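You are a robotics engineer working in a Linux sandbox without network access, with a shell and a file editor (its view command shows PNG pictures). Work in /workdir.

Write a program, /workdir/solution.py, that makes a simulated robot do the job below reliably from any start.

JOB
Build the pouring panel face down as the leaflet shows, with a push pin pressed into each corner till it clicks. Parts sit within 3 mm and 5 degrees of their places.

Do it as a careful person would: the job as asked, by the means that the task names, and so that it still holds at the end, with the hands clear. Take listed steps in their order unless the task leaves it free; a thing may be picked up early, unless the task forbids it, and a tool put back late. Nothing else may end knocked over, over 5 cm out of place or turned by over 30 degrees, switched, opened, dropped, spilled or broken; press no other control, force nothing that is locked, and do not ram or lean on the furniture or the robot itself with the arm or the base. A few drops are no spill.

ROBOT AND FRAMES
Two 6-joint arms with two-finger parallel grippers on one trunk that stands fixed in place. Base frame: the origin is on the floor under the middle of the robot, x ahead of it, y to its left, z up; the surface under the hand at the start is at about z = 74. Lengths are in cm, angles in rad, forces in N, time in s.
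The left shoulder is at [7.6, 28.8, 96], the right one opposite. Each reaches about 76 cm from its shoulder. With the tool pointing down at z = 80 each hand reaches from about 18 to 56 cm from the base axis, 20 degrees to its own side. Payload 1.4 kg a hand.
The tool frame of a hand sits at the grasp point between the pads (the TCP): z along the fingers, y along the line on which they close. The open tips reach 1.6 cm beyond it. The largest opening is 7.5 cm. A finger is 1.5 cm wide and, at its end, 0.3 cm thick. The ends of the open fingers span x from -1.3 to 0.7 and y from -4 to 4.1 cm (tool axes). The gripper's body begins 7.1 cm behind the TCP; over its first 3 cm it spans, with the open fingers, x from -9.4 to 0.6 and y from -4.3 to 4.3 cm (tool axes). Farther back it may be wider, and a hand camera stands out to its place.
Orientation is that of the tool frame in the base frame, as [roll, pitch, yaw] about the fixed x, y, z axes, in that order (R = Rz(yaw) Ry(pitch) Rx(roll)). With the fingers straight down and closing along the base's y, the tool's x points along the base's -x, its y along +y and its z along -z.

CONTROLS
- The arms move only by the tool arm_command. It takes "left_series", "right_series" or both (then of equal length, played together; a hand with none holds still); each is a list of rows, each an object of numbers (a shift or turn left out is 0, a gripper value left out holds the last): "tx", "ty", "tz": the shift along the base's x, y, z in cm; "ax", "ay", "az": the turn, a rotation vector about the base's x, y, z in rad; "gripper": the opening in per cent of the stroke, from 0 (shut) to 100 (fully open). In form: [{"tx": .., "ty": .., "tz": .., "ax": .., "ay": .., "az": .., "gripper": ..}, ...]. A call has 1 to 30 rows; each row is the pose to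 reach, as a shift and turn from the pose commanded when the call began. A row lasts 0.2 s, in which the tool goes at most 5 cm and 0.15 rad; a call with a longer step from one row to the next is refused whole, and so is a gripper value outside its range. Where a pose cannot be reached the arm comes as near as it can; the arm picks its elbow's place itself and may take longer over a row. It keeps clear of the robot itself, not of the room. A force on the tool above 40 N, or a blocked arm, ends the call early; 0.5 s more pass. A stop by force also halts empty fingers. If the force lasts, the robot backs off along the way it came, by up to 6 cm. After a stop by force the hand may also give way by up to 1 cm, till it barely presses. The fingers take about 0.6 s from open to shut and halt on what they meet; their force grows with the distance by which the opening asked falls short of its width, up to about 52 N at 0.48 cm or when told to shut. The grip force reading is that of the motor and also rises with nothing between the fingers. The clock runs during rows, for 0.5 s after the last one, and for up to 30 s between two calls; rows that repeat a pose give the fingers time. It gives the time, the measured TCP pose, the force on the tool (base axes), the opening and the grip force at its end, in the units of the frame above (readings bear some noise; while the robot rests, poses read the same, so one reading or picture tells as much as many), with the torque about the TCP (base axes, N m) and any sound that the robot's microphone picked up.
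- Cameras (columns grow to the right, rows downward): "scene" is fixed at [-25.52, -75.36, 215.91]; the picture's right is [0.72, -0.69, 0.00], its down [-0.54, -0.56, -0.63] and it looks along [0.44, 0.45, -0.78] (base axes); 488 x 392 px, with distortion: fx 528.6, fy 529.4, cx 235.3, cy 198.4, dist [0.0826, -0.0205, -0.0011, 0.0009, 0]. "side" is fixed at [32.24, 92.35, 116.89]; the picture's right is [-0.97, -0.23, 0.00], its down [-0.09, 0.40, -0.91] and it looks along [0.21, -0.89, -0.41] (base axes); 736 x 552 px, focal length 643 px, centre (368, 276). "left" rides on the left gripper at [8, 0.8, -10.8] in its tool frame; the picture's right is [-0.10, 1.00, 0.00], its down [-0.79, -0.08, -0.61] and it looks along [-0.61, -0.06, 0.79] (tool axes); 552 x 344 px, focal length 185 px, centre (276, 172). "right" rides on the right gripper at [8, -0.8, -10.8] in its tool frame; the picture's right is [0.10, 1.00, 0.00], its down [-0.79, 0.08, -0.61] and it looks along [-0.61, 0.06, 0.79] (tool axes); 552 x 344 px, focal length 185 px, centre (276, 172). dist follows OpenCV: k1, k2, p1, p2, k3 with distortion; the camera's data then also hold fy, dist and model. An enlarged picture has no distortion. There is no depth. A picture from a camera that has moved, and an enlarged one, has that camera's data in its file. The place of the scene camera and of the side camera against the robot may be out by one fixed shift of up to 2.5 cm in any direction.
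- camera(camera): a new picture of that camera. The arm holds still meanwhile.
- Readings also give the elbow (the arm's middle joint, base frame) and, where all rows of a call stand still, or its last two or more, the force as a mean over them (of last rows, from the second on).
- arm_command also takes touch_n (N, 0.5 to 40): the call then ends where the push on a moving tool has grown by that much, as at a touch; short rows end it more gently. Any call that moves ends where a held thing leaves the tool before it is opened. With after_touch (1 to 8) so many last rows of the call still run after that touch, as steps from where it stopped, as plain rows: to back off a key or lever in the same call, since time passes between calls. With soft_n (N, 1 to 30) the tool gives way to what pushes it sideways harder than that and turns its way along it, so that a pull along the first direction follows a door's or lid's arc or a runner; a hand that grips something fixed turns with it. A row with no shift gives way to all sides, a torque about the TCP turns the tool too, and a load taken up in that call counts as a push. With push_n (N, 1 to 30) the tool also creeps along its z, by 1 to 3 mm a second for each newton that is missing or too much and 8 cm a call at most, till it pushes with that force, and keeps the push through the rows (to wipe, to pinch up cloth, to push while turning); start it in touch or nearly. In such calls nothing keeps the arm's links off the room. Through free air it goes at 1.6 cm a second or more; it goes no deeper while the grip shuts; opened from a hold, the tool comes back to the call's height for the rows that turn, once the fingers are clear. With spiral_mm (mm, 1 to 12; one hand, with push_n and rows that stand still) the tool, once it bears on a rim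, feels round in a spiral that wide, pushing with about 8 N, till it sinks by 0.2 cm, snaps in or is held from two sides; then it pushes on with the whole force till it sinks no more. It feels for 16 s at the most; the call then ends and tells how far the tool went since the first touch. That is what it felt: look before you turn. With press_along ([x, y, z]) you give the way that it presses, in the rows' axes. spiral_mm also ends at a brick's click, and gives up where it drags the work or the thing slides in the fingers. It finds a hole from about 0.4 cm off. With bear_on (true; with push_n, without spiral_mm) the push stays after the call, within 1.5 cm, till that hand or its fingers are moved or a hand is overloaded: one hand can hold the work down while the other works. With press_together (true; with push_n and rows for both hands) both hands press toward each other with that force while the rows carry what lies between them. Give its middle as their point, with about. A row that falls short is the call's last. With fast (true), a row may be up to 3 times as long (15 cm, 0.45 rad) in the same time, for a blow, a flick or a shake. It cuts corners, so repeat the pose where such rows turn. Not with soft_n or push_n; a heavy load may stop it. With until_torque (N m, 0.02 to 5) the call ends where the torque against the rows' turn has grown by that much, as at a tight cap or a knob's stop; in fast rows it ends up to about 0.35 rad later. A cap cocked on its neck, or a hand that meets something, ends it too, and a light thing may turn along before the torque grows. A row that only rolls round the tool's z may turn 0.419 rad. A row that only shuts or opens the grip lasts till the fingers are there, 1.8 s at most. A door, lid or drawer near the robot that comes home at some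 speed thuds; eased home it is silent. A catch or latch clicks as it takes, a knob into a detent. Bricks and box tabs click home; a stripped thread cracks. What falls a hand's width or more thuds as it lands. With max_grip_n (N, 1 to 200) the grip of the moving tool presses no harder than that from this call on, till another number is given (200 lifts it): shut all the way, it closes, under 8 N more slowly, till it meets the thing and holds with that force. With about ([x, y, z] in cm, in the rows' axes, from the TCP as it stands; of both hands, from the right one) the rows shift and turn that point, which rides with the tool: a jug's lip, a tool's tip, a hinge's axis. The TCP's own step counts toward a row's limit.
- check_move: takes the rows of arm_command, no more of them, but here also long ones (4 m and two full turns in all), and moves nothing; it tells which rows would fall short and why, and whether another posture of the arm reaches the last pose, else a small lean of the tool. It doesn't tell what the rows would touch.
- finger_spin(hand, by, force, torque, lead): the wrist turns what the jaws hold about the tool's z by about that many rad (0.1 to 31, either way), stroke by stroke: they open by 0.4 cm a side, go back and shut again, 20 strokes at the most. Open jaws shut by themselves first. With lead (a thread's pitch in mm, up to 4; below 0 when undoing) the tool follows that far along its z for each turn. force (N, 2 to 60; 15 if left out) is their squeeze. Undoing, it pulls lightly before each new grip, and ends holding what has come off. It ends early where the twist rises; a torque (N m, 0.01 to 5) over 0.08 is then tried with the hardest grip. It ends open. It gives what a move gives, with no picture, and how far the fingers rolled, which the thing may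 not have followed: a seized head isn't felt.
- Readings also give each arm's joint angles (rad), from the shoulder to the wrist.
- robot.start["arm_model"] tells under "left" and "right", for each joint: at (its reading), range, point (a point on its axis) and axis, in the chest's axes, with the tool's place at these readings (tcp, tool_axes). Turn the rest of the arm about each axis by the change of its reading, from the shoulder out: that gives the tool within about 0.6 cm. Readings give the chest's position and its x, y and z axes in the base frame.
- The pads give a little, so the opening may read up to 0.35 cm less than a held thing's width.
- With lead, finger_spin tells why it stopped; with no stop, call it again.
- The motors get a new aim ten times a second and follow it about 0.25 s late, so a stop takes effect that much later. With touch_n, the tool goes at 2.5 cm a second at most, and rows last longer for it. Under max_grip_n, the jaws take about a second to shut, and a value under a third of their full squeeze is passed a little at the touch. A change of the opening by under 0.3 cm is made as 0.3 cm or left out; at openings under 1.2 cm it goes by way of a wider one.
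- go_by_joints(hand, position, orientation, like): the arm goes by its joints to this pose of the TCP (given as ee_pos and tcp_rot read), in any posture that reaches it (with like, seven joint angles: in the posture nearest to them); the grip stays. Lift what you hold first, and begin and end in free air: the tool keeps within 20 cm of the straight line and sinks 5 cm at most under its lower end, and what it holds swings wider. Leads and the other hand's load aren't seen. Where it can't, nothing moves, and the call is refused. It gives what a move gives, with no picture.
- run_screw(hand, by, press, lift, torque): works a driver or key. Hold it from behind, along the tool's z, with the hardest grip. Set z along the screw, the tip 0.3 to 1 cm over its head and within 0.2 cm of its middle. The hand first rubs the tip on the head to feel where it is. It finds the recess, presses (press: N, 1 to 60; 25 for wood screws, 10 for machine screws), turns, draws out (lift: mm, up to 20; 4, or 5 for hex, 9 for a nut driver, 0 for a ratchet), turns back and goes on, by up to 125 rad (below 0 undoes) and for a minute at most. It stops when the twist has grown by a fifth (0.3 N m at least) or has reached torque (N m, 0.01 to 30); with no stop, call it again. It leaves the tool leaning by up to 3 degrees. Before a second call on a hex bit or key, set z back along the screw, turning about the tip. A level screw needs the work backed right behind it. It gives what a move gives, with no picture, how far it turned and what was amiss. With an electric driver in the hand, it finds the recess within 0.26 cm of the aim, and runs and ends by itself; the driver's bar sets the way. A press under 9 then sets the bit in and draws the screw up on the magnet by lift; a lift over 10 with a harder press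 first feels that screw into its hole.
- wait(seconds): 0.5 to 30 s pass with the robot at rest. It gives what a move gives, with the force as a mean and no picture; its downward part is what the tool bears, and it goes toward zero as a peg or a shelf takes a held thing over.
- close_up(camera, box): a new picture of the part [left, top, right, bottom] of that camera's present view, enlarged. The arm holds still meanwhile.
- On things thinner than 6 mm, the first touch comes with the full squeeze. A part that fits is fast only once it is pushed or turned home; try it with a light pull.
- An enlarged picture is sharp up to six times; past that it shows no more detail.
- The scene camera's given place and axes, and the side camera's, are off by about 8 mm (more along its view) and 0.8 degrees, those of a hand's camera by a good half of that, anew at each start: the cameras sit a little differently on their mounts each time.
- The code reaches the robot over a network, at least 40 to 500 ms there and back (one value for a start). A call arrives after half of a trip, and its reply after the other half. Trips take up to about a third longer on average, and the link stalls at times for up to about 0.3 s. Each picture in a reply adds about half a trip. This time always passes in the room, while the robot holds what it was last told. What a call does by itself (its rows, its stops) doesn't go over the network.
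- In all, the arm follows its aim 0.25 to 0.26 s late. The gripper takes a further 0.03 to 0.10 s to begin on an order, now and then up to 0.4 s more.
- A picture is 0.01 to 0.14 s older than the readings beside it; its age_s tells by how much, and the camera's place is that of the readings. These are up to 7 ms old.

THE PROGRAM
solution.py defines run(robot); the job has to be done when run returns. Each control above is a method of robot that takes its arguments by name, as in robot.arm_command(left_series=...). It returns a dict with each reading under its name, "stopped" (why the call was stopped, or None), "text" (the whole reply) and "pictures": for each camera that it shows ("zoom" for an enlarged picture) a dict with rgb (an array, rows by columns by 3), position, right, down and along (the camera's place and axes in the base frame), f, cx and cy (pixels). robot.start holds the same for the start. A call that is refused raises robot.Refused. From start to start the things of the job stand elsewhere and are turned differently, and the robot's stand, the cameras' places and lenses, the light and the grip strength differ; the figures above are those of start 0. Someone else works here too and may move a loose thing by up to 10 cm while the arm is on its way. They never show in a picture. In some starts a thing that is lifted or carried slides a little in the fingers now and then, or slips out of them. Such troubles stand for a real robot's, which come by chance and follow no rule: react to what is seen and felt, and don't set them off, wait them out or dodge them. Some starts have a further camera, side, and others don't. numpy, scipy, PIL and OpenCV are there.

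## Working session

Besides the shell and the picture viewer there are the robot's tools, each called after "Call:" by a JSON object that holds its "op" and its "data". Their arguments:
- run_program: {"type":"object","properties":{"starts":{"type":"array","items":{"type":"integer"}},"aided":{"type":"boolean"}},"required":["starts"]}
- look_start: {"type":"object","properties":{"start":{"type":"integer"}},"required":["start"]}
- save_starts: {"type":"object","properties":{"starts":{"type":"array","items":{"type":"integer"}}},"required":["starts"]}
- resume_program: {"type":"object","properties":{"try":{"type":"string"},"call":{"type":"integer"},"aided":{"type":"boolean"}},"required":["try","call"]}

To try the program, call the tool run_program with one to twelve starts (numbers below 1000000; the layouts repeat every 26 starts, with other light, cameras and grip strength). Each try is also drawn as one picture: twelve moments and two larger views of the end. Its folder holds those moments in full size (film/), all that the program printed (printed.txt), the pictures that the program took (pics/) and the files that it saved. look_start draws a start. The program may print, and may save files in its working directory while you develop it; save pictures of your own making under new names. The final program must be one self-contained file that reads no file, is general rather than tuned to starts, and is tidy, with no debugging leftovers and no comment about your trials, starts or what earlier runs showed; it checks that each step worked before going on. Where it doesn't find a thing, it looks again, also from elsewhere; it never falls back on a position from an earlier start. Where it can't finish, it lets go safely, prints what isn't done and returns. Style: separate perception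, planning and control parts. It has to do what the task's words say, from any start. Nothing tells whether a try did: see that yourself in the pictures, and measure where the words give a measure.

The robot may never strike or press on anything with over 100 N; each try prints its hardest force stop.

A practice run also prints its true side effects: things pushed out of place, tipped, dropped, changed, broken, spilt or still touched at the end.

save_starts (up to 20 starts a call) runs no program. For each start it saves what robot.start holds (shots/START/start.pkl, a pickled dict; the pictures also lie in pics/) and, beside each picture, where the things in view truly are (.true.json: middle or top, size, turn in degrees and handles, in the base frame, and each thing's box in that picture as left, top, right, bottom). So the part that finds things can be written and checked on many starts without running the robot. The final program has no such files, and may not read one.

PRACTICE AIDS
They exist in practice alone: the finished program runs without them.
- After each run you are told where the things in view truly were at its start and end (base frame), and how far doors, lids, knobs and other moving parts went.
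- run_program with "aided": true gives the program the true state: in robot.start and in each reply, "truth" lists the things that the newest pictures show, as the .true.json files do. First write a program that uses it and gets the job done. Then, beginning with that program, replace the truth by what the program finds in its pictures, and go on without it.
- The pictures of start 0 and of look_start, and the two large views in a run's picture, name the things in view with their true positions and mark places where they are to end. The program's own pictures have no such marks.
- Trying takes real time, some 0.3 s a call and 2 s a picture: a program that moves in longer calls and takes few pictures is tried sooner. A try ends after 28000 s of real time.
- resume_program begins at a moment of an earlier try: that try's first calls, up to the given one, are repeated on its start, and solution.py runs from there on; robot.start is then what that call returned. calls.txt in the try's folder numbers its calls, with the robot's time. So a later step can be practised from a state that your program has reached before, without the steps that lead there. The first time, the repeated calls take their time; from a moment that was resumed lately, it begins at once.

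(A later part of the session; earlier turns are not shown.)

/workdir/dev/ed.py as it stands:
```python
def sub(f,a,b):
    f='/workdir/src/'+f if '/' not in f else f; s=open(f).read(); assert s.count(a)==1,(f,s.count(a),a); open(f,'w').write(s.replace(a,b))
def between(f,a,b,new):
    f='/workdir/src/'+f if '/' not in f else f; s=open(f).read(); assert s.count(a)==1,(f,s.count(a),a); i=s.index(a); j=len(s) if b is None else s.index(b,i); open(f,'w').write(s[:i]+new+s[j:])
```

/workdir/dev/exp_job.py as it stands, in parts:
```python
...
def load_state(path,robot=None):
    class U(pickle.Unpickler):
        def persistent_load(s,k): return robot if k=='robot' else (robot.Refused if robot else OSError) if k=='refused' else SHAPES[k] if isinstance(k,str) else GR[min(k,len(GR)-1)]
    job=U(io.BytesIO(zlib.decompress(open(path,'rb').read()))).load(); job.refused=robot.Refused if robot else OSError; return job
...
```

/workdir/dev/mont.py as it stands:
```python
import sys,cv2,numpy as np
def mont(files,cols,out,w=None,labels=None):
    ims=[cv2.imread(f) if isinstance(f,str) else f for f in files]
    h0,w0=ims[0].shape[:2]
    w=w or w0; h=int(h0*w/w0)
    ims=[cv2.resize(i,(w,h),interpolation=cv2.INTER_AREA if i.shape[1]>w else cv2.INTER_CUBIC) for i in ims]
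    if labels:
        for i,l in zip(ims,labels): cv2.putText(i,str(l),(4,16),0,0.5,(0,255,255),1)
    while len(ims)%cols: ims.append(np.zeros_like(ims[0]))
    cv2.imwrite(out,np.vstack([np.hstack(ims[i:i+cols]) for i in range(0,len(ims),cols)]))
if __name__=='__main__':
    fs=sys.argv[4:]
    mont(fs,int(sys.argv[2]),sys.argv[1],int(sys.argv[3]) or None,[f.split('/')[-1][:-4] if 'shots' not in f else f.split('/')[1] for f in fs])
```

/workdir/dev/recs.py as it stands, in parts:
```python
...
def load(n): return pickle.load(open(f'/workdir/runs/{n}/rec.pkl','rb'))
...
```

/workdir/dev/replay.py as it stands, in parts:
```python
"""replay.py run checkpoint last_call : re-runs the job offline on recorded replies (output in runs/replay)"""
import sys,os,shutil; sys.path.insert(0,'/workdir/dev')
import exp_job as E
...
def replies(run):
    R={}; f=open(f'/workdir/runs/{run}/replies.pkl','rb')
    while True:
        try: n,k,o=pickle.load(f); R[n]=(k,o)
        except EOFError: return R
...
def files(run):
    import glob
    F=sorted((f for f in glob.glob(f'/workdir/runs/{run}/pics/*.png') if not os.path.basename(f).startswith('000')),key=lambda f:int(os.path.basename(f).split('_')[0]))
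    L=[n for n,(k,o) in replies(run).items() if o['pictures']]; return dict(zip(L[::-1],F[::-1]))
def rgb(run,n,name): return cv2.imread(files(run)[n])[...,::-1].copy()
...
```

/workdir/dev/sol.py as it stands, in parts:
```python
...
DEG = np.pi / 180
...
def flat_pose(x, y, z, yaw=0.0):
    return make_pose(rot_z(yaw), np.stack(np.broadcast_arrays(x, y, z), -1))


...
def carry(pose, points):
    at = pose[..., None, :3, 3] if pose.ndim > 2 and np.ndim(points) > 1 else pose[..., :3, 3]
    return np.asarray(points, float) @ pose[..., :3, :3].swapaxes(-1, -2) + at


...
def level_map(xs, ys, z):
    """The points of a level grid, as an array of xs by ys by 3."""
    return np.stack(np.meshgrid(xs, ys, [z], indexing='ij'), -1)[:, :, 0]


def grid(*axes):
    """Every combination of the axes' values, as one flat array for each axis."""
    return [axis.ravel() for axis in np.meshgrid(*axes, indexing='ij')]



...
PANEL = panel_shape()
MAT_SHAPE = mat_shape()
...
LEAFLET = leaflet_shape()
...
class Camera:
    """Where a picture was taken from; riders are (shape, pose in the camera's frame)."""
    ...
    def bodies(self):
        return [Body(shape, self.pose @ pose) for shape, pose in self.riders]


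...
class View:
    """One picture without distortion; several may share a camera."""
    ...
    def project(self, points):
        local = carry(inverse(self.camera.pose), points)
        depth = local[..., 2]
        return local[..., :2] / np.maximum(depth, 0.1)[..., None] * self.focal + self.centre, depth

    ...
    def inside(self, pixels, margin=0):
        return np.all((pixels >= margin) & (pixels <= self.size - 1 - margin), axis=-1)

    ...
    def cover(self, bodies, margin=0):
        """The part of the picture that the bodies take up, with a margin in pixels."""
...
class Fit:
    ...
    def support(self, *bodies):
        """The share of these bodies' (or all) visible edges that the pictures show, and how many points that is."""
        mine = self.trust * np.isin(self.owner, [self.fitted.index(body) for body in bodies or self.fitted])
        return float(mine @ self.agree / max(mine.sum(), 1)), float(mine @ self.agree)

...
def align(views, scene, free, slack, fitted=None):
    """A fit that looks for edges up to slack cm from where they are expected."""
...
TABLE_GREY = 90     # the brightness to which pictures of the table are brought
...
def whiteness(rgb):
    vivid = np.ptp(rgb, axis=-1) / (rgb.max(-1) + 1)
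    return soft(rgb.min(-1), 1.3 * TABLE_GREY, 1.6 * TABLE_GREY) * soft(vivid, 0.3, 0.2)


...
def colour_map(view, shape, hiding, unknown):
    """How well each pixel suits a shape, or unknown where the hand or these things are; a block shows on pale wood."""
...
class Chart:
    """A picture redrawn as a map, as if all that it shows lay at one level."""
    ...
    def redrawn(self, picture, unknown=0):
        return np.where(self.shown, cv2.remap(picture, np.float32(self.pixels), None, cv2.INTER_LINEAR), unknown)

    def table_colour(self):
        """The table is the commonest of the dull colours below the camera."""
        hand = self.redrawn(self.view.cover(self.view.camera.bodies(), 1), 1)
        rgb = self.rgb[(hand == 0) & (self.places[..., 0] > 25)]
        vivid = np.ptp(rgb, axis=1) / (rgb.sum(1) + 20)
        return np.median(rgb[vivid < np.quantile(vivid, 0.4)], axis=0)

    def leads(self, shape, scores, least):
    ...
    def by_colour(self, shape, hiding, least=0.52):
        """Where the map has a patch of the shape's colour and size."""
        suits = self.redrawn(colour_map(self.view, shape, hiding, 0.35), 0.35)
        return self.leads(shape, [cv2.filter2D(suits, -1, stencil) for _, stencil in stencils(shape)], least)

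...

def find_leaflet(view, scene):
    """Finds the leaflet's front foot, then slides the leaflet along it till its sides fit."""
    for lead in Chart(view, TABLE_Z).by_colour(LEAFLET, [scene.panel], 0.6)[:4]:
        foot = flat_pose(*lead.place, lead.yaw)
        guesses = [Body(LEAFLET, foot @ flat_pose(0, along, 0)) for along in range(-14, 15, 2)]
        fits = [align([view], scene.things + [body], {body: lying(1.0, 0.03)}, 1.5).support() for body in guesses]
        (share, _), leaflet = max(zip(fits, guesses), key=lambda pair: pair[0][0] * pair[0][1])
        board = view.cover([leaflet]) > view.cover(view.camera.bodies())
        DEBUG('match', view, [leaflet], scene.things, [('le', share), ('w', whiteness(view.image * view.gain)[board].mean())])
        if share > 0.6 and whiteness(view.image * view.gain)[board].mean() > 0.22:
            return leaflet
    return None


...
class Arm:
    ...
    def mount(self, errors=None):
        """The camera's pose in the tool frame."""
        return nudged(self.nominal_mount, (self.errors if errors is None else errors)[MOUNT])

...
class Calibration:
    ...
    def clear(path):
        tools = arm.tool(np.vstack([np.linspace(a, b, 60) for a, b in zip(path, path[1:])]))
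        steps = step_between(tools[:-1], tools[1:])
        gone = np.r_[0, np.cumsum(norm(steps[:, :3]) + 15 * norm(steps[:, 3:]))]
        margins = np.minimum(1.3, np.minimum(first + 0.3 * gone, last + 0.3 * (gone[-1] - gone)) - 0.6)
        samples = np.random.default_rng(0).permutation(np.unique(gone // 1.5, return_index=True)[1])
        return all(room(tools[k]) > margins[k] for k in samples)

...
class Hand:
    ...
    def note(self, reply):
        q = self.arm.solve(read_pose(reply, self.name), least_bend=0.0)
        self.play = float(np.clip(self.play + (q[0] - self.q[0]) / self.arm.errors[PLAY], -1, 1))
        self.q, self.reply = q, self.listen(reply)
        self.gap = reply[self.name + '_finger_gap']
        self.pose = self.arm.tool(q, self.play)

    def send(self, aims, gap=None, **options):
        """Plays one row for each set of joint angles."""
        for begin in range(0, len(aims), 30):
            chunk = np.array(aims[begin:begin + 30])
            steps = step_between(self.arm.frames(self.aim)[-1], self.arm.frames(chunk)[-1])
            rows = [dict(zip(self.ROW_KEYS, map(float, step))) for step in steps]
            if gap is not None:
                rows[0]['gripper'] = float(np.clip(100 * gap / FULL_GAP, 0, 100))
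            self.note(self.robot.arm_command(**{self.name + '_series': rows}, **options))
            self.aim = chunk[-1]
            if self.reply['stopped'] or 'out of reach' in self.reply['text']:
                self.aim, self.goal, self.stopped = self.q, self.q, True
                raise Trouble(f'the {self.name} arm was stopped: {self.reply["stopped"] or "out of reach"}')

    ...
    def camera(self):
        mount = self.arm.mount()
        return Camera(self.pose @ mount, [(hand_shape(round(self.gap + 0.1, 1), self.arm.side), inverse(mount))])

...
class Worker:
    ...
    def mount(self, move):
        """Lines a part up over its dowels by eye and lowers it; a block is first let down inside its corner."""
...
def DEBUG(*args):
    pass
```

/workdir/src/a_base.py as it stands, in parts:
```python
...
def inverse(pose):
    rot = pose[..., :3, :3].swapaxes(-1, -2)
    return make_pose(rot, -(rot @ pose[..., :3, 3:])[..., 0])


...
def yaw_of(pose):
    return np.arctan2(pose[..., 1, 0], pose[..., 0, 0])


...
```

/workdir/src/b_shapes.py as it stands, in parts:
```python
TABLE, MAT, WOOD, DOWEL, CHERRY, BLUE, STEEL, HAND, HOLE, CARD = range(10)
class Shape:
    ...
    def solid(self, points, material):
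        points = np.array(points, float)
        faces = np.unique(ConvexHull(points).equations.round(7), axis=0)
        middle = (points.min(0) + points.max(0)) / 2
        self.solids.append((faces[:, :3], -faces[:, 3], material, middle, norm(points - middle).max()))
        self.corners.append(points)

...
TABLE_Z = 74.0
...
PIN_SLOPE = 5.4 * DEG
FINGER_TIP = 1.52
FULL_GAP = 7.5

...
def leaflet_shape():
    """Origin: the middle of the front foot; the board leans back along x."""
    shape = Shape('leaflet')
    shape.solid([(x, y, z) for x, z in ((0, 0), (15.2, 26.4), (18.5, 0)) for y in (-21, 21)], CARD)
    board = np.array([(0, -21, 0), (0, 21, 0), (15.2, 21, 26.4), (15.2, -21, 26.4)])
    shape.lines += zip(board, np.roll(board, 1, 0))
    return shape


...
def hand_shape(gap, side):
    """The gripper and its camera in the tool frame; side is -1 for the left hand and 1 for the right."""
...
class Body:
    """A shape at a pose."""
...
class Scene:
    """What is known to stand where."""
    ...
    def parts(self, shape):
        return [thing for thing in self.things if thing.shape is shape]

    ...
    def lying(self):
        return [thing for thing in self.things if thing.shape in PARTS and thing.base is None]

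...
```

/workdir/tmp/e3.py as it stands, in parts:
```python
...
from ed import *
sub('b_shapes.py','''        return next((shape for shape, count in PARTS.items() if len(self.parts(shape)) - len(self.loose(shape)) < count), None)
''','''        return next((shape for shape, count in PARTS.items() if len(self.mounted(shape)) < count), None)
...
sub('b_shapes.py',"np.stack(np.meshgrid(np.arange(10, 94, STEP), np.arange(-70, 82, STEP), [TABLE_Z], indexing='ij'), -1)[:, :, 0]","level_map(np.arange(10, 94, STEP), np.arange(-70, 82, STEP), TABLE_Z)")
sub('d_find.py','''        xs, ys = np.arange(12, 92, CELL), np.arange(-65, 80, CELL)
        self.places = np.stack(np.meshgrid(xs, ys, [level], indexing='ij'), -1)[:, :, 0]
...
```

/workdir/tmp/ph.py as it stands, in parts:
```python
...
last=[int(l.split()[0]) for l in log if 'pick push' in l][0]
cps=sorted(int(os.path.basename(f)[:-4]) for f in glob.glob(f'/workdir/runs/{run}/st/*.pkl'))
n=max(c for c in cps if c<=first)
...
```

View /workdir/tmp/p.png

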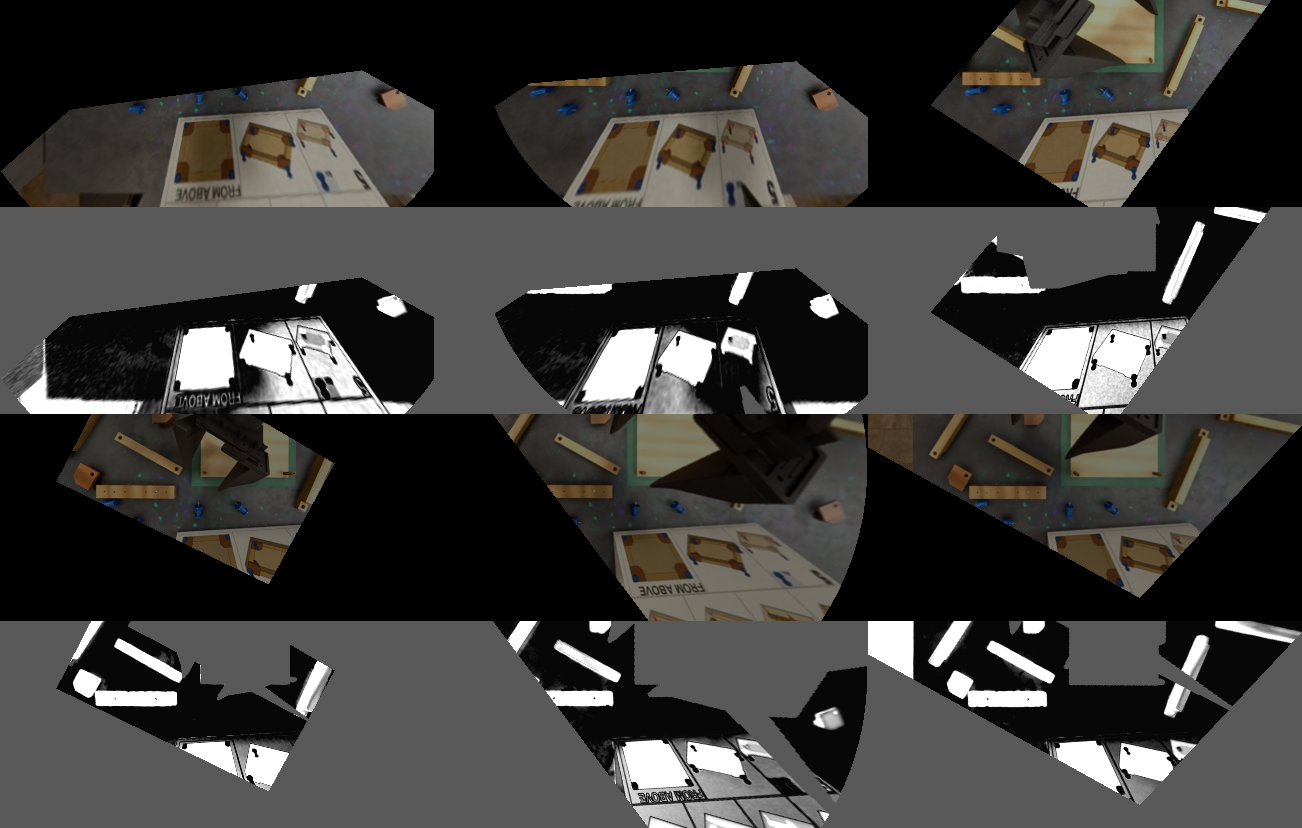

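```bash
cd /workdir; export OMP_NUM_THREADS=1 OPENBLAS_NUM_THREADS=1; cat > tmp/mkleaf.py <<'E'
"""collects survey pictures with the leaflet's foot in view -> tmp/leaf.pkl"""
import sys,glob,os; sys.path.insert(0,'/workdir/dev')
import replay, exp_job as E
from xp import *
out=[]
for d in sorted(glob.glob('/workdir/runs/0[34]*_start*')):
    run=os.path.basename(d)
    try:
        cps=sorted(int(os.path.basename(f)[:-4]) for f in glob.glob(d+'/st/*.pkl'))
        if len(cps)<2 or cps[0]!=0: continue
        job=E.load_state(f'{d}/st/{cps[1]}.pkl'); sc=job.scene
        if sc.extent is None: continue
        R=replay.replies(run)
    except Exception as e: print(run,repr(e)[:60]); continue
    lf=sc.parts(LEAFLET); rel=inverse(sc.panel.pose)@lf[0].pose if lf else None
    hands={h.name:h for h in job.robot.hands}; cams=[]
    for n in range(1,cps[1]):
        k,o=R[n]
        if k=='arm_command':
            for h in hands.values(): h.note(o)
        if k=='camera': 
            name=list(o['pictures'])[0]; h=hands[name]; cams.append((n,name,h.camera().pose,h.gap,h.arm.side,h.arm.mount(),h.gain,o['pictures'][name]))
    out.append((run,sc.panel.pose,sc.mat.pose,lf[0].pose if lf else None,cams[2:]))
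    print(run,None if rel is None else (rel[:2,3].round(1),round(np.degrees(yaw_of(rel)))),len(cams),end=' | ')
pickle.dump(out,open('/workdir/tmp/leaf.pkl','wb'))
E
python3 tmp/mkleaf.py
```

```text
042_start53 (array([22.4, 25.6]), 8) 6 | 042_start56 (array([24.6, -1.5]), -7) 7 | 042_start57 (array([26.2,  1.8]), -1) 8 | 042_start59 (array([27.2, -4.4]), 2) 9 | 042_start60 (array([28.6,  6.3]), -3) 9 | 042_start63 (array([27.2,  4. ]), 2) 6 | 042_start67 (array([28.1,  1.3]), 2) 8 | 042_start68 (array([26.8,  1.9]), -3) 9 | 042_start70 (array([25.7, -1.7]), 2) 9 | 042_start73 (array([23.6,  5. ]), 0) 5 | 042_start76 (array([26. , -4.2]), -2) 8 | 042_start77 (array([27.2,  3.2]), 5) 10 | 043_start78 (array([25.5, 11.7]), -9) 12 | 043_start79 (array([25.1, 10.4]), 8) 6 | 043_start82 (array([24.5, -1.2]), -8) 8 | 043_start85 (array([28.6, -4. ]), 3) 6 | 043_start86 (array([28.4,  5.5]), -3) 9 | 043_start87 (array([28.6, -1.4]), -3) 9 | 043_start91 (array([28.3,  4.1]), -1) 7 | 043_start95 (array([28.3,  4.8]), -2) 27 | 043_start96 (array([25.7, -1.1]), 2) 9 | 043_start98 (array([19.4, -3.8]), -2) 5 | 043_start99 (array([23.7,  3.8]), 0) 6 | 044_start100 (array([25.9, -6.5]), 8) 7 | 044_start101 (array([26.4, -7.8]), 3) 8 | 044_start102 (array([26.2, -4.1]), -2) 9 | 044_start103 (array([26.8,  3.5]), 5) 11 | 044_start106 (array([29.7,  0.7]), 1) 8 | 044_start107 (array([25.5,  8.2]), -4) 7 | 044_start109 (array([26.2,  2.2]), -1) 6 | 044_start110 None 11 | 044_start115 (array([27.5,  2.6]), 2) 8 | 044_start119 (array([27.4,  2. ]), 1) 18 | 044_start121 (array([28.2,  4.8]), -2) 6 | 044_start123 (array([28., 11.]), -3) 7 | 
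```

```bash
cd /workdir; ls shots | tr '\n' ' '; python3 - <<'E'
import json,glob,numpy as np
T={}
for d in glob.glob('/workdir/shots/*'):
    n=int(d.split('/')[-1]); lf=pn=None
    for f in glob.glob(d+'/pics/*.true.json'):
        j=json.load(open(f)); things=j if isinstance(j,list) else j.get('things',j)
        for t in things:
            if 'leaflet' in str(t.get('name')): lf=t
            if 'birch' in str(t.get('name')): pn=t
    if lf and pn: T[n%26]=(lf,pn)
print(len(T)); print(T[min(T)])
import pickle; pickle.dump(T,open('/workdir/tmp/leaftrue.pkl','wb'))
E
```

```text
0 1 10 11 12 13 14 15 16 17 18 19 2 20 21 22 23 24 25 3 4 5 6 7 8 9 1
({'name': 'panel leaflet', 'centre': [71.7, 19.2, 87.3], 'size': [42.0, 19.3, 26.5], 'yaw': -86.0, 'tilt': 0, 'foot_top_z': [74.0, 100.5], 'box': [177, 199, 339, 337]}, {'name': 'birch panel', 'centre': [37.0, 17.0, 75.9], 'size': [25.4, 20.3, 3.1], 'yaw': -90.0, 'tilt': 0, 'foot_top_z': [74.3, 77.4], 'box': [164, 63, 306, 168]})
```

```bash
cd /workdir; export OMP_NUM_THREADS=1 OPENBLAS_NUM_THREADS=1; cp dev/sol.py tmp/sol_old.py; cat > tmp/e4.py <<'E'
import sys; sys.path.insert(0,'dev')
from ed import *
sub('d_find.py','''    def table_colour(self):
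        """The table is the commonest of the dull colours below the camera."""
        hand = self.redrawn(self.view.cover(self.view.camera.bodies(), 1), 1)
        rgb = self.rgb[(hand == 0) & (self.places[..., 0] > 25)]
        vivid = np.ptp(rgb, axis=1) / (rgb.sum(1) + 20)
        return np.median(rgb[vivid < np.quantile(vivid, 0.4)], axis=0)
''','''    def table_colour(self, hiding=(), farthest=np.inf):
        """The table is the commonest of the dull colours below the camera, up to some x."""
        hidden = self.redrawn(self.view.cover([*self.view.camera.bodies(), *hiding], 1), 1)
        rgb = self.rgb[(hidden == 0) & (self.places[..., 0] > 25) & (self.places[..., 0] < farthest)]
        if not len(rgb):
            return np.full(3, TABLE_GREY)
        vivid = np.ptp(rgb, axis=1) / (rgb.sum(1) + 20)
        return np.median(rgb[vivid <= np.quantile(vivid, 0.4)], axis=0)
''')
between('d_find.py','def find_leaflet(view, scene):',None,'''def paper_middle(view, foot):
    """How far along a front foot the leaflet's middle is, or None if the picture shows neither end of the paper."""
    along = np.arange(-60, 61)
    strip = level_map(np.linspace(0.3, 2.5, 6), along, 0)
    strip[..., 2] = strip[..., 0] * LEAFLET_TOP[1] / LEAFLET_TOP[0]
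    pixels, depth = view.project(carry(foot, strip))
    paper = cv2.remap(colour_map(view, LEAFLET, [], 0.5) - 0.5, np.float32(pixels), None, cv2.INTER_LINEAR) * (depth > 2)
    sums = np.convolve(paper.mean(0), np.ones(2 * LEAFLET_HALF + 1), 'same')
    middle = along[sums.argmax()]
    return middle if sums.max() - sums[np.abs(along - middle) > 4].max() > 0.8 else None


def find_leaflet(view, scene):
    """Finds the leaflet's front foot, where paper stands out against the table, and then its ends."""
    chart = Chart(view, TABLE_Z)
    view.gain = np.float32(view.gain * TABLE_GREY / chart.table_colour([scene.mat], scene.panel.middle[0] + 23).mean())
    for lead in chart.by_colour(LEAFLET, [scene.panel], 0.5)[:4]:
        foot = flat_pose(*lead.place, lead.yaw)
        middle = paper_middle(view, foot)
        if middle is not None:
            leaflet = Body(LEAFLET, foot @ flat_pose(0, middle, 0))
            share, _ = align([view], scene.things + [leaflet], {leaflet: lying(1.0, 0.03)}, 2.0).support()
            board = view.cover([leaflet]) > view.cover(view.camera.bodies())
            DEBUG('match', view, [leaflet], scene.things, [('le', share), ('w', whiteness(view.image * view.gain)[board].mean())])
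            if share > 0.6 and whiteness(view.image * view.gain)[board].mean() > 0.22:
                return leaflet
    return None
''')
sub('b_shapes.py','''    shape.solid([(x, y, z) for x, z in ((0, 0), (15.2, 26.4), (18.5, 0)) for y in (-21, 21)], CARD)
    board = np.array([(0, -21, 0), (0, 21, 0), (15.2, 21, 26.4), (15.2, -21, 26.4)])
''','''    corners = [(x, y, z) for x, z in ((0, 0), LEAFLET_TOP, (18.5, 0)) for y in (-LEAFLET_HALF, LEAFLET_HALF)]
    shape.solid(corners, CARD)
    board = np.array(corners)[[0, 1, 3, 2]]
''')
sub('b_shapes.py','''FINGER_TIP = 1.52
''','''LEAFLET_HALF = 21
LEAFLET_TOP = (15.2, 26.4)
FINGER_TIP = 1.52
''')
E
python3 tmp/e4.py; python3 dev/build.py; cat > tmp/evleaf.py <<'E'
import sys,glob,os; sys.path.insert(0,'/workdir/dev')
import replay
from xp import *
import importlib
M=sol if sys.argv[1]=='new' else importlib.import_module('sol_old')
D=pickle.load(open('/workdir/tmp/leaf.pkl','rb'))
x,y=grid((22,30),np.linspace(-28,28,9)); info=[]
M.DEBUG=lambda tag,*a: info.append(a[3])
for run,panel,mat,lf,cams in sorted(D,key=lambda d:int(d[0].split('start')[1])%26):
    sc=M.Scene(); sc.panel=M.Body(M.PANEL,panel); sc.mat=M.Body(M.MAT_SHAPE,mat); sc.things=[sc.panel,sc.mat]; res=[]
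    for n,name,pose,gap,sd,mount,gain,pic in cams[:7]:
        cam=M.Camera(pose,[(M.hand_shape(round(gap+.1,1),sd),inverse(mount))]); v=M.View({**pic,'rgb':replay.rgb(run,n,name)},cam,gain)
        px,dp=v.project(panel[:3,3]+np.c_[x,y,0*x]); seen=int((v.inside(px)&(dp>2)).sum())
        info.clear(); l=M.find_leaflet(v,sc)
        if l: r=inverse(panel)@l.pose; res.append(f'{n}[{seen}]:{r[0,3]:.0f},{r[1,3]:.0f},{np.degrees(yaw_of(r)):.0f}({info[-1][0][1]:.2f},{info[-1][1][1]:.2f})')
        else: res.append(f'{n}[{seen}]-')
    print(int(run.split('start')[1])%26,run[1:3]+run[9:],' '.join(res),flush=True)
E
PYTHONPATH=tmp timeout 550 python3 tmp/evleaf.py new
```

```text
Traceback (most recent call last):
  File "/workdir/tmp/evleaf.py", line 2, in <module>
    import replay
  File "/workdir/dev/replay.py", line 3, in <module>
    import exp_job as E
  File "/workdir/dev/exp_job.py", line 2, in <module>
    from xp import *
  File "/workdir/dev/xp.py", line 3, in <module>
    from sol import *
  File "/workdir/dev/sol.py", line 17, in <module>
    import cv2
ModuleNotFoundError: No module named 'cv2'
```

```bash
cd /workdir; export OMP_NUM_THREADS=1 OPENBLAS_NUM_THREADS=1; sed -i "1a sys.path.append('/workdir/tmp')" tmp/evleaf.py; sed -i "1s/.*/import sys,glob,os; sys.path.insert(0,'\/workdir\/dev')/" tmp/evleaf.py; head -4 tmp/evleaf.py; timeout 550 python3 tmp/evleaf.py new
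```

```text
import sys,glob,os; sys.path.insert(0,'/workdir/dev')
sys.path.append('/workdir/tmp')
import replay
from xp import *
0 4378 50[14]- 52[13]:25,11,-9(1.00,0.36) 54[18]:26,12,-9(0.70,0.73) 56[18]- 68[16]:26,11,-9(0.99,0.39) 77[18]- 87[15]:26,12,-9(0.87,0.47)
1 4253 50[18]:24,10,8(0.66,0.70) 52[12]- 65[1]- 79[17]:24,12,8(0.81,0.28)
1 4379 49[16]:25,10,9(0.74,0.61) 51[8]- 67[1]- 75[16]:25,10,9(0.81,0.55)
2 44106 50[14]:31,-0,1(0.72,0.25) 52[11]:30,-1,2(0.81,0.29) 64[18]- 77[18]- 84[14]:31,0,2(0.73,0.55) 87[16]:30,-0,1(0.99,0.41)
3 44107 51[18]- 53[6]- 68[18]- 75[18]- 81[18]:25,7,-4(0.85,0.62)
4 4256 50[18]:25,-1,-8(0.85,0.55) 53[16]:26,-1,-7(0.91,0.50) 55[16]:25,-2,-8(0.99,0.51) 69[18]- 77[12]-
4 4382 51[18]- 53[7]- 67[16]:25,-1,-7(0.99,0.50) 76[18]- 84[10]- 91[0]-
5 4257 52[18]- 54[18]:26,2,-1(0.70,0.70) 56[14]:26,2,-1(0.99,0.45) 58[13]:26,1,-1(0.98,0.39) 70[18]- 84[14]-
5 44109 50[18]- 52[18]- 72[18]- 78[13]-
6 44110 53[18]:26,2,5(0.66,0.38) 55[18]:25,2,4(0.84,0.55) 57[15]:25,1,4(0.96,0.48) 61[11]- 63[17]:25,2,4(0.98,0.35) 65[16]:25,2,4(0.99,0.37) 67[5]-
7 4259 53[17]:27,-4,2(0.92,0.62) 55[18]:27,-4,2(0.98,0.63) 76[17]- 81[18]- 87[11]- 91[10]- 99[17]:27,-4,2(0.95,0.62)
7 4385 54[18]:27,-4,2(0.75,0.68) 56[10]:27,-5,2(0.97,0.41) 70[12]- 77[18]-
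8 4260 50[18]- 52[18]- 68[0]- 76[12]- 79[7]- 83[14]- 85[9]-
8 4386 51[17]:28,6,-3(0.61,0.73) 53[14]:29,5,-2(0.98,0.28) 65[18]- 74[12]- 77[9]- 79[13]- 83[18]-
9 4387 52[15]- 54[18]- 69[18]:27,-1,-3(0.85,0.63) 73[14]:28,-2,-3(1.00,0.47) 76[0]- 80[14]- 87[14]:27,-1,-3(0.96,0.49)
11 4263 51[18]:27,4,2(0.78,0.53) 53[18]- 69[1]- 74[18]-
11 44115 52[18]:27,4,3(0.87,0.43) 54[17]:29,3,2(0.97,0.48) 56[10]- 74[18]- 78[13]:-22,7,0(0.70,0.35) 87[12]-
13 4391 49[17]- 51[16]:29,4,-1(0.89,0.37) 53[18]- 67[0]- 75[18]-
15 4267 50[16]:28,2,1(0.71,0.67) 52[13]- 54[11]:28,2,2(0.97,0.46) 65[14]:28,-2,1(0.63,0.49) 69[1]- 76[10]-
15 44119 50[14]- 52[9]- 63[10]:28,2,2(1.00,0.57) 68[18]- 77[12]- 85[18]- 90[10]-
16 4268 50[15]:27,0,-3(0.96,0.41) 52[9]- 65[15]:26,1,-3(0.94,0.45) 73[1]- 80[0]- 88[14]:26,1,-3(0.92,0.64) 91[11]-
17 4395 51[10]:28,5,-2(0.97,0.74) 53[18]:29,5,-2(0.87,0.60) 67[18]- 72[10]- 80[14]:28,4,-2(0.96,0.45) 83[16]:28,5,-2(0.98,0.40) 86[18]:28,5,-2(0.98,0.28)
17 44121 53[10]:28,5,-2(0.97,0.72) 55[18]:28,4,-2(0.80,0.69) 68[18]- 77[0]-
18 4270 50[17]:25,-0,1(0.79,0.70) 52[18]- 54[13]:26,-2,2(0.91,0.55) 56[15]:26,-1,2(0.95,0.45) 69[1]- 77[12]- 86[9]-
18 4396 50[18]- 52[18]:26,-1,2(0.73,0.68) 54[16]:26,-1,2(0.96,0.60) 56[15]:26,-1,2(0.99,0.45) 68[18]- 83[12]- 91[9]-
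19 44123 51[18]:28,11,-3(0.81,0.58) 53[18]:28,11,-3(0.84,0.74) 66[18]- 75[4]- 82[12]:28,11,-3(1.00,0.41)
20 4398 51[18]- 53[18]- 71[18]-
21 4273 51[15]:24,4,0(0.74,0.59) 53[18]- 71[7]-
21 4399 49[15]:25,4,0(0.75,0.41) 51[14]- 53[18]- 72[7]-
22 44100 50[18]:25,-5,8(0.66,0.66) 52[18]- 65[6]- 74[18]:25,-6,8(0.66,0.61) 79[10]:25,-5,9(0.84,0.72)
23 44101 52[17]:26,-8,3(0.80,0.62) 54[18]:26,-7,3(0.85,0.70) 72[0]- 77[12]:26,-6,3(0.78,0.67) 81[10]:26,-7,3(0.84,0.64) 84[17]-
24 4276 54[14]:26,-4,-2(0.93,0.54) 56[18]- 74[16]:26,-4,-2(0.97,0.58) 82[1]- 86[12]:26,-1,-3(0.70,0.66) 89[4]-
24 44102 55[17]:26,-4,-2(0.88,0.58) 57[17]:26,-3,-2(0.89,0.61) 68[2]- 73[13]:26,-4,-2(0.88,0.71) 76[13]- 87[12]:26,-4,-2(0.94,0.55) 91[2]-
25 4277 48[14]:28,4,2(0.61,0.50) 50[18]:27,3,4(0.73,0.66) 52[18]:27,2,4(0.73,0.64) 54[18]- 70[18]- 75[12]- 79[0]-
25 44103 50[14]:29,4,5(0.65,0.33) 52[18]:27,3,4(0.69,0.70) 54[18]- 58[17]:27,3,5(0.92,0.41) 60[3]- 73[18]- 82[17]:27,3,5(0.96,0.39)
```

```bash
cd /workdir; export OMP_NUM_THREADS=1 OPENBLAS_NUM_THREADS=1; cat > tmp/evleaf2.py <<'E'
import sys,glob,os; sys.path.insert(0,'/workdir/dev')
import replay
from xp import *
D={d[0]:d for d in pickle.load(open('/workdir/tmp/leaf.pkl','rb'))}
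ims=[]
for a in sys.argv[1:]:
    run,n=a.split(':'); run,panel,mat,lf,cams=D[run]
    sc=Scene(); sc.panel=Body(PANEL,panel); sc.mat=Body(MAT_SHAPE,mat); sc.things=[sc.panel,sc.mat]
    n,name,pose,gap,sd,mount,gain,pic=[c for c in cams if c[0]==int(n)][0]
    cam=Camera(pose,[(hand_shape(round(gap+.1,1),sd),inverse(mount))]); v=View({**pic,'rgb':replay.rgb(run,n,name)},cam,gain)
    info=[]; sol.DEBUG=lambda tag,*a: info.append(a)
    l=find_leaflet(v,sc); ch=Chart(v,TABLE_Z)
    print(a,'scale',(v.gain/gain).mean().round(2),[(round(float(l.promise),2),(l.place-panel[:3,3])[:2].round().tolist(),round(l.yaw/DEG),paper_middle(v,flat_pose(*l.place,l.yaw))) for l in ch.by_colour(LEAFLET,[sc.panel],0.4)[:4]],[[round(float(x[1]),2) for x in i[3]] for i in info])
    im=np.clip(v.image*v.gain*1.3,0,255)[...,::-1].astype(np.uint8).copy()
    for i in info:
        for p,q in i[1][0].shape.lines:
            P,d=v.project(carry(i[1][0].pose,np.linspace(p,q,40)))
            for u in P[d>2]: cv2.circle(im,tuple(int(t) for t in u),1,(0,0,255),-1)
    m=cv2.cvtColor(np.uint8(255*colour_map(v,LEAFLET,[sc.panel],0.35)),cv2.COLOR_GRAY2BGR)
    ims.append(cv2.resize(np.hstack([im,m]),None,fx=.62,fy=.62,interpolation=cv2.INTER_AREA))
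while len(ims)%2: ims.append(0*ims[0])
cv2.imwrite('/workdir/tmp/p.png',np.vstack([np.hstack(ims[i:i+2]) for i in range(0,len(ims),2)]))
E
python3 tmp/evleaf2.py 043_start98:51 043_start98:53 044_start109:50 044_start109:52 042_start60:50 042_start60:52 044_start107:51 043_start82:51 044_start119:50 043_start87:54
```

```text
043_start98:51 scale 1.0 [(0.68, [19.0, -5.0], 0, None)] []
043_start98:53 scale 1.05 [(0.58, [-25.0, -4.0], -12, None), (0.47, [13.0, -29.0], 0, None), (0.46, [13.0, -33.0], 3, None), (0.45, [21.0, 10.0], -3, None)] []
044_start109:50 scale 0.78 [(0.61, [14.0, 24.0], 6, np.int64(55)), (0.61, [13.0, 30.0], 6, np.int64(49)), (0.61, [14.0, 27.0], 6, np.int64(52)), (0.61, [14.0, 21.0], 6, np.int64(58))] [[0.27, 0.0], [0.26, 0.0], [0.26, 0.0], [0.27, 0.0]]
044_start109:52 scale 1.29 [(0.66, [26.0, -2.0], 0, None), (0.66, [26.0, -2.0], 0, None), (0.66, [26.0, -1.0], 0, None), (0.66, [26.0, -1.0], 0, None)] []
042_start60:50 scale 0.64 [(0.6, [16.0, -11.0], -9, None), (0.51, [18.0, 4.0], -3, np.int64(-57)), (0.49, [34.0, 7.0], -15, np.int64(2)), (0.48, [31.0, -4.0], -15, np.int64(13))] [[0.0, 0.0]]
042_start60:52 scale 1.05 [(0.62, [28.0, -4.0], -3, None), (0.62, [29.0, 1.0], -3, None), (0.62, [29.0, 7.0], -3, None), (0.52, [16.0, -13.0], -9, np.int64(-6))] [[0.32, 0.06]]
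044_start107:51 scale 0.75 [(0.5, [26.0, -5.0], -15, np.int64(16)), (0.46, [27.0, 10.0], -3, np.int64(-3)), (0.45, [29.0, 6.0], -15, np.int64(5)), (0.41, [22.0, -18.0], -15, np.int64(29))] []
043_start82:51 scale 0.77 [(0.6, [28.0, -1.0], -12, np.int64(-1)), (0.45, [25.0, -13.0], -9, np.int64(11))] [[0.68, 0.14]]
044_start119:50 scale 0.79 [(0.85, [28.0, 0.0], 3, None)] []
043_start87:54 scale 1.13 [(0.69, [27.0, -5.0], -3, None), (0.69, [28.0, 3.0], -3, None), (0.56, [13.0, -33.0], 0, np.int64(-58)), (0.55, [13.0, -38.0], 0, None)] [[0.2, 0.0]]
```

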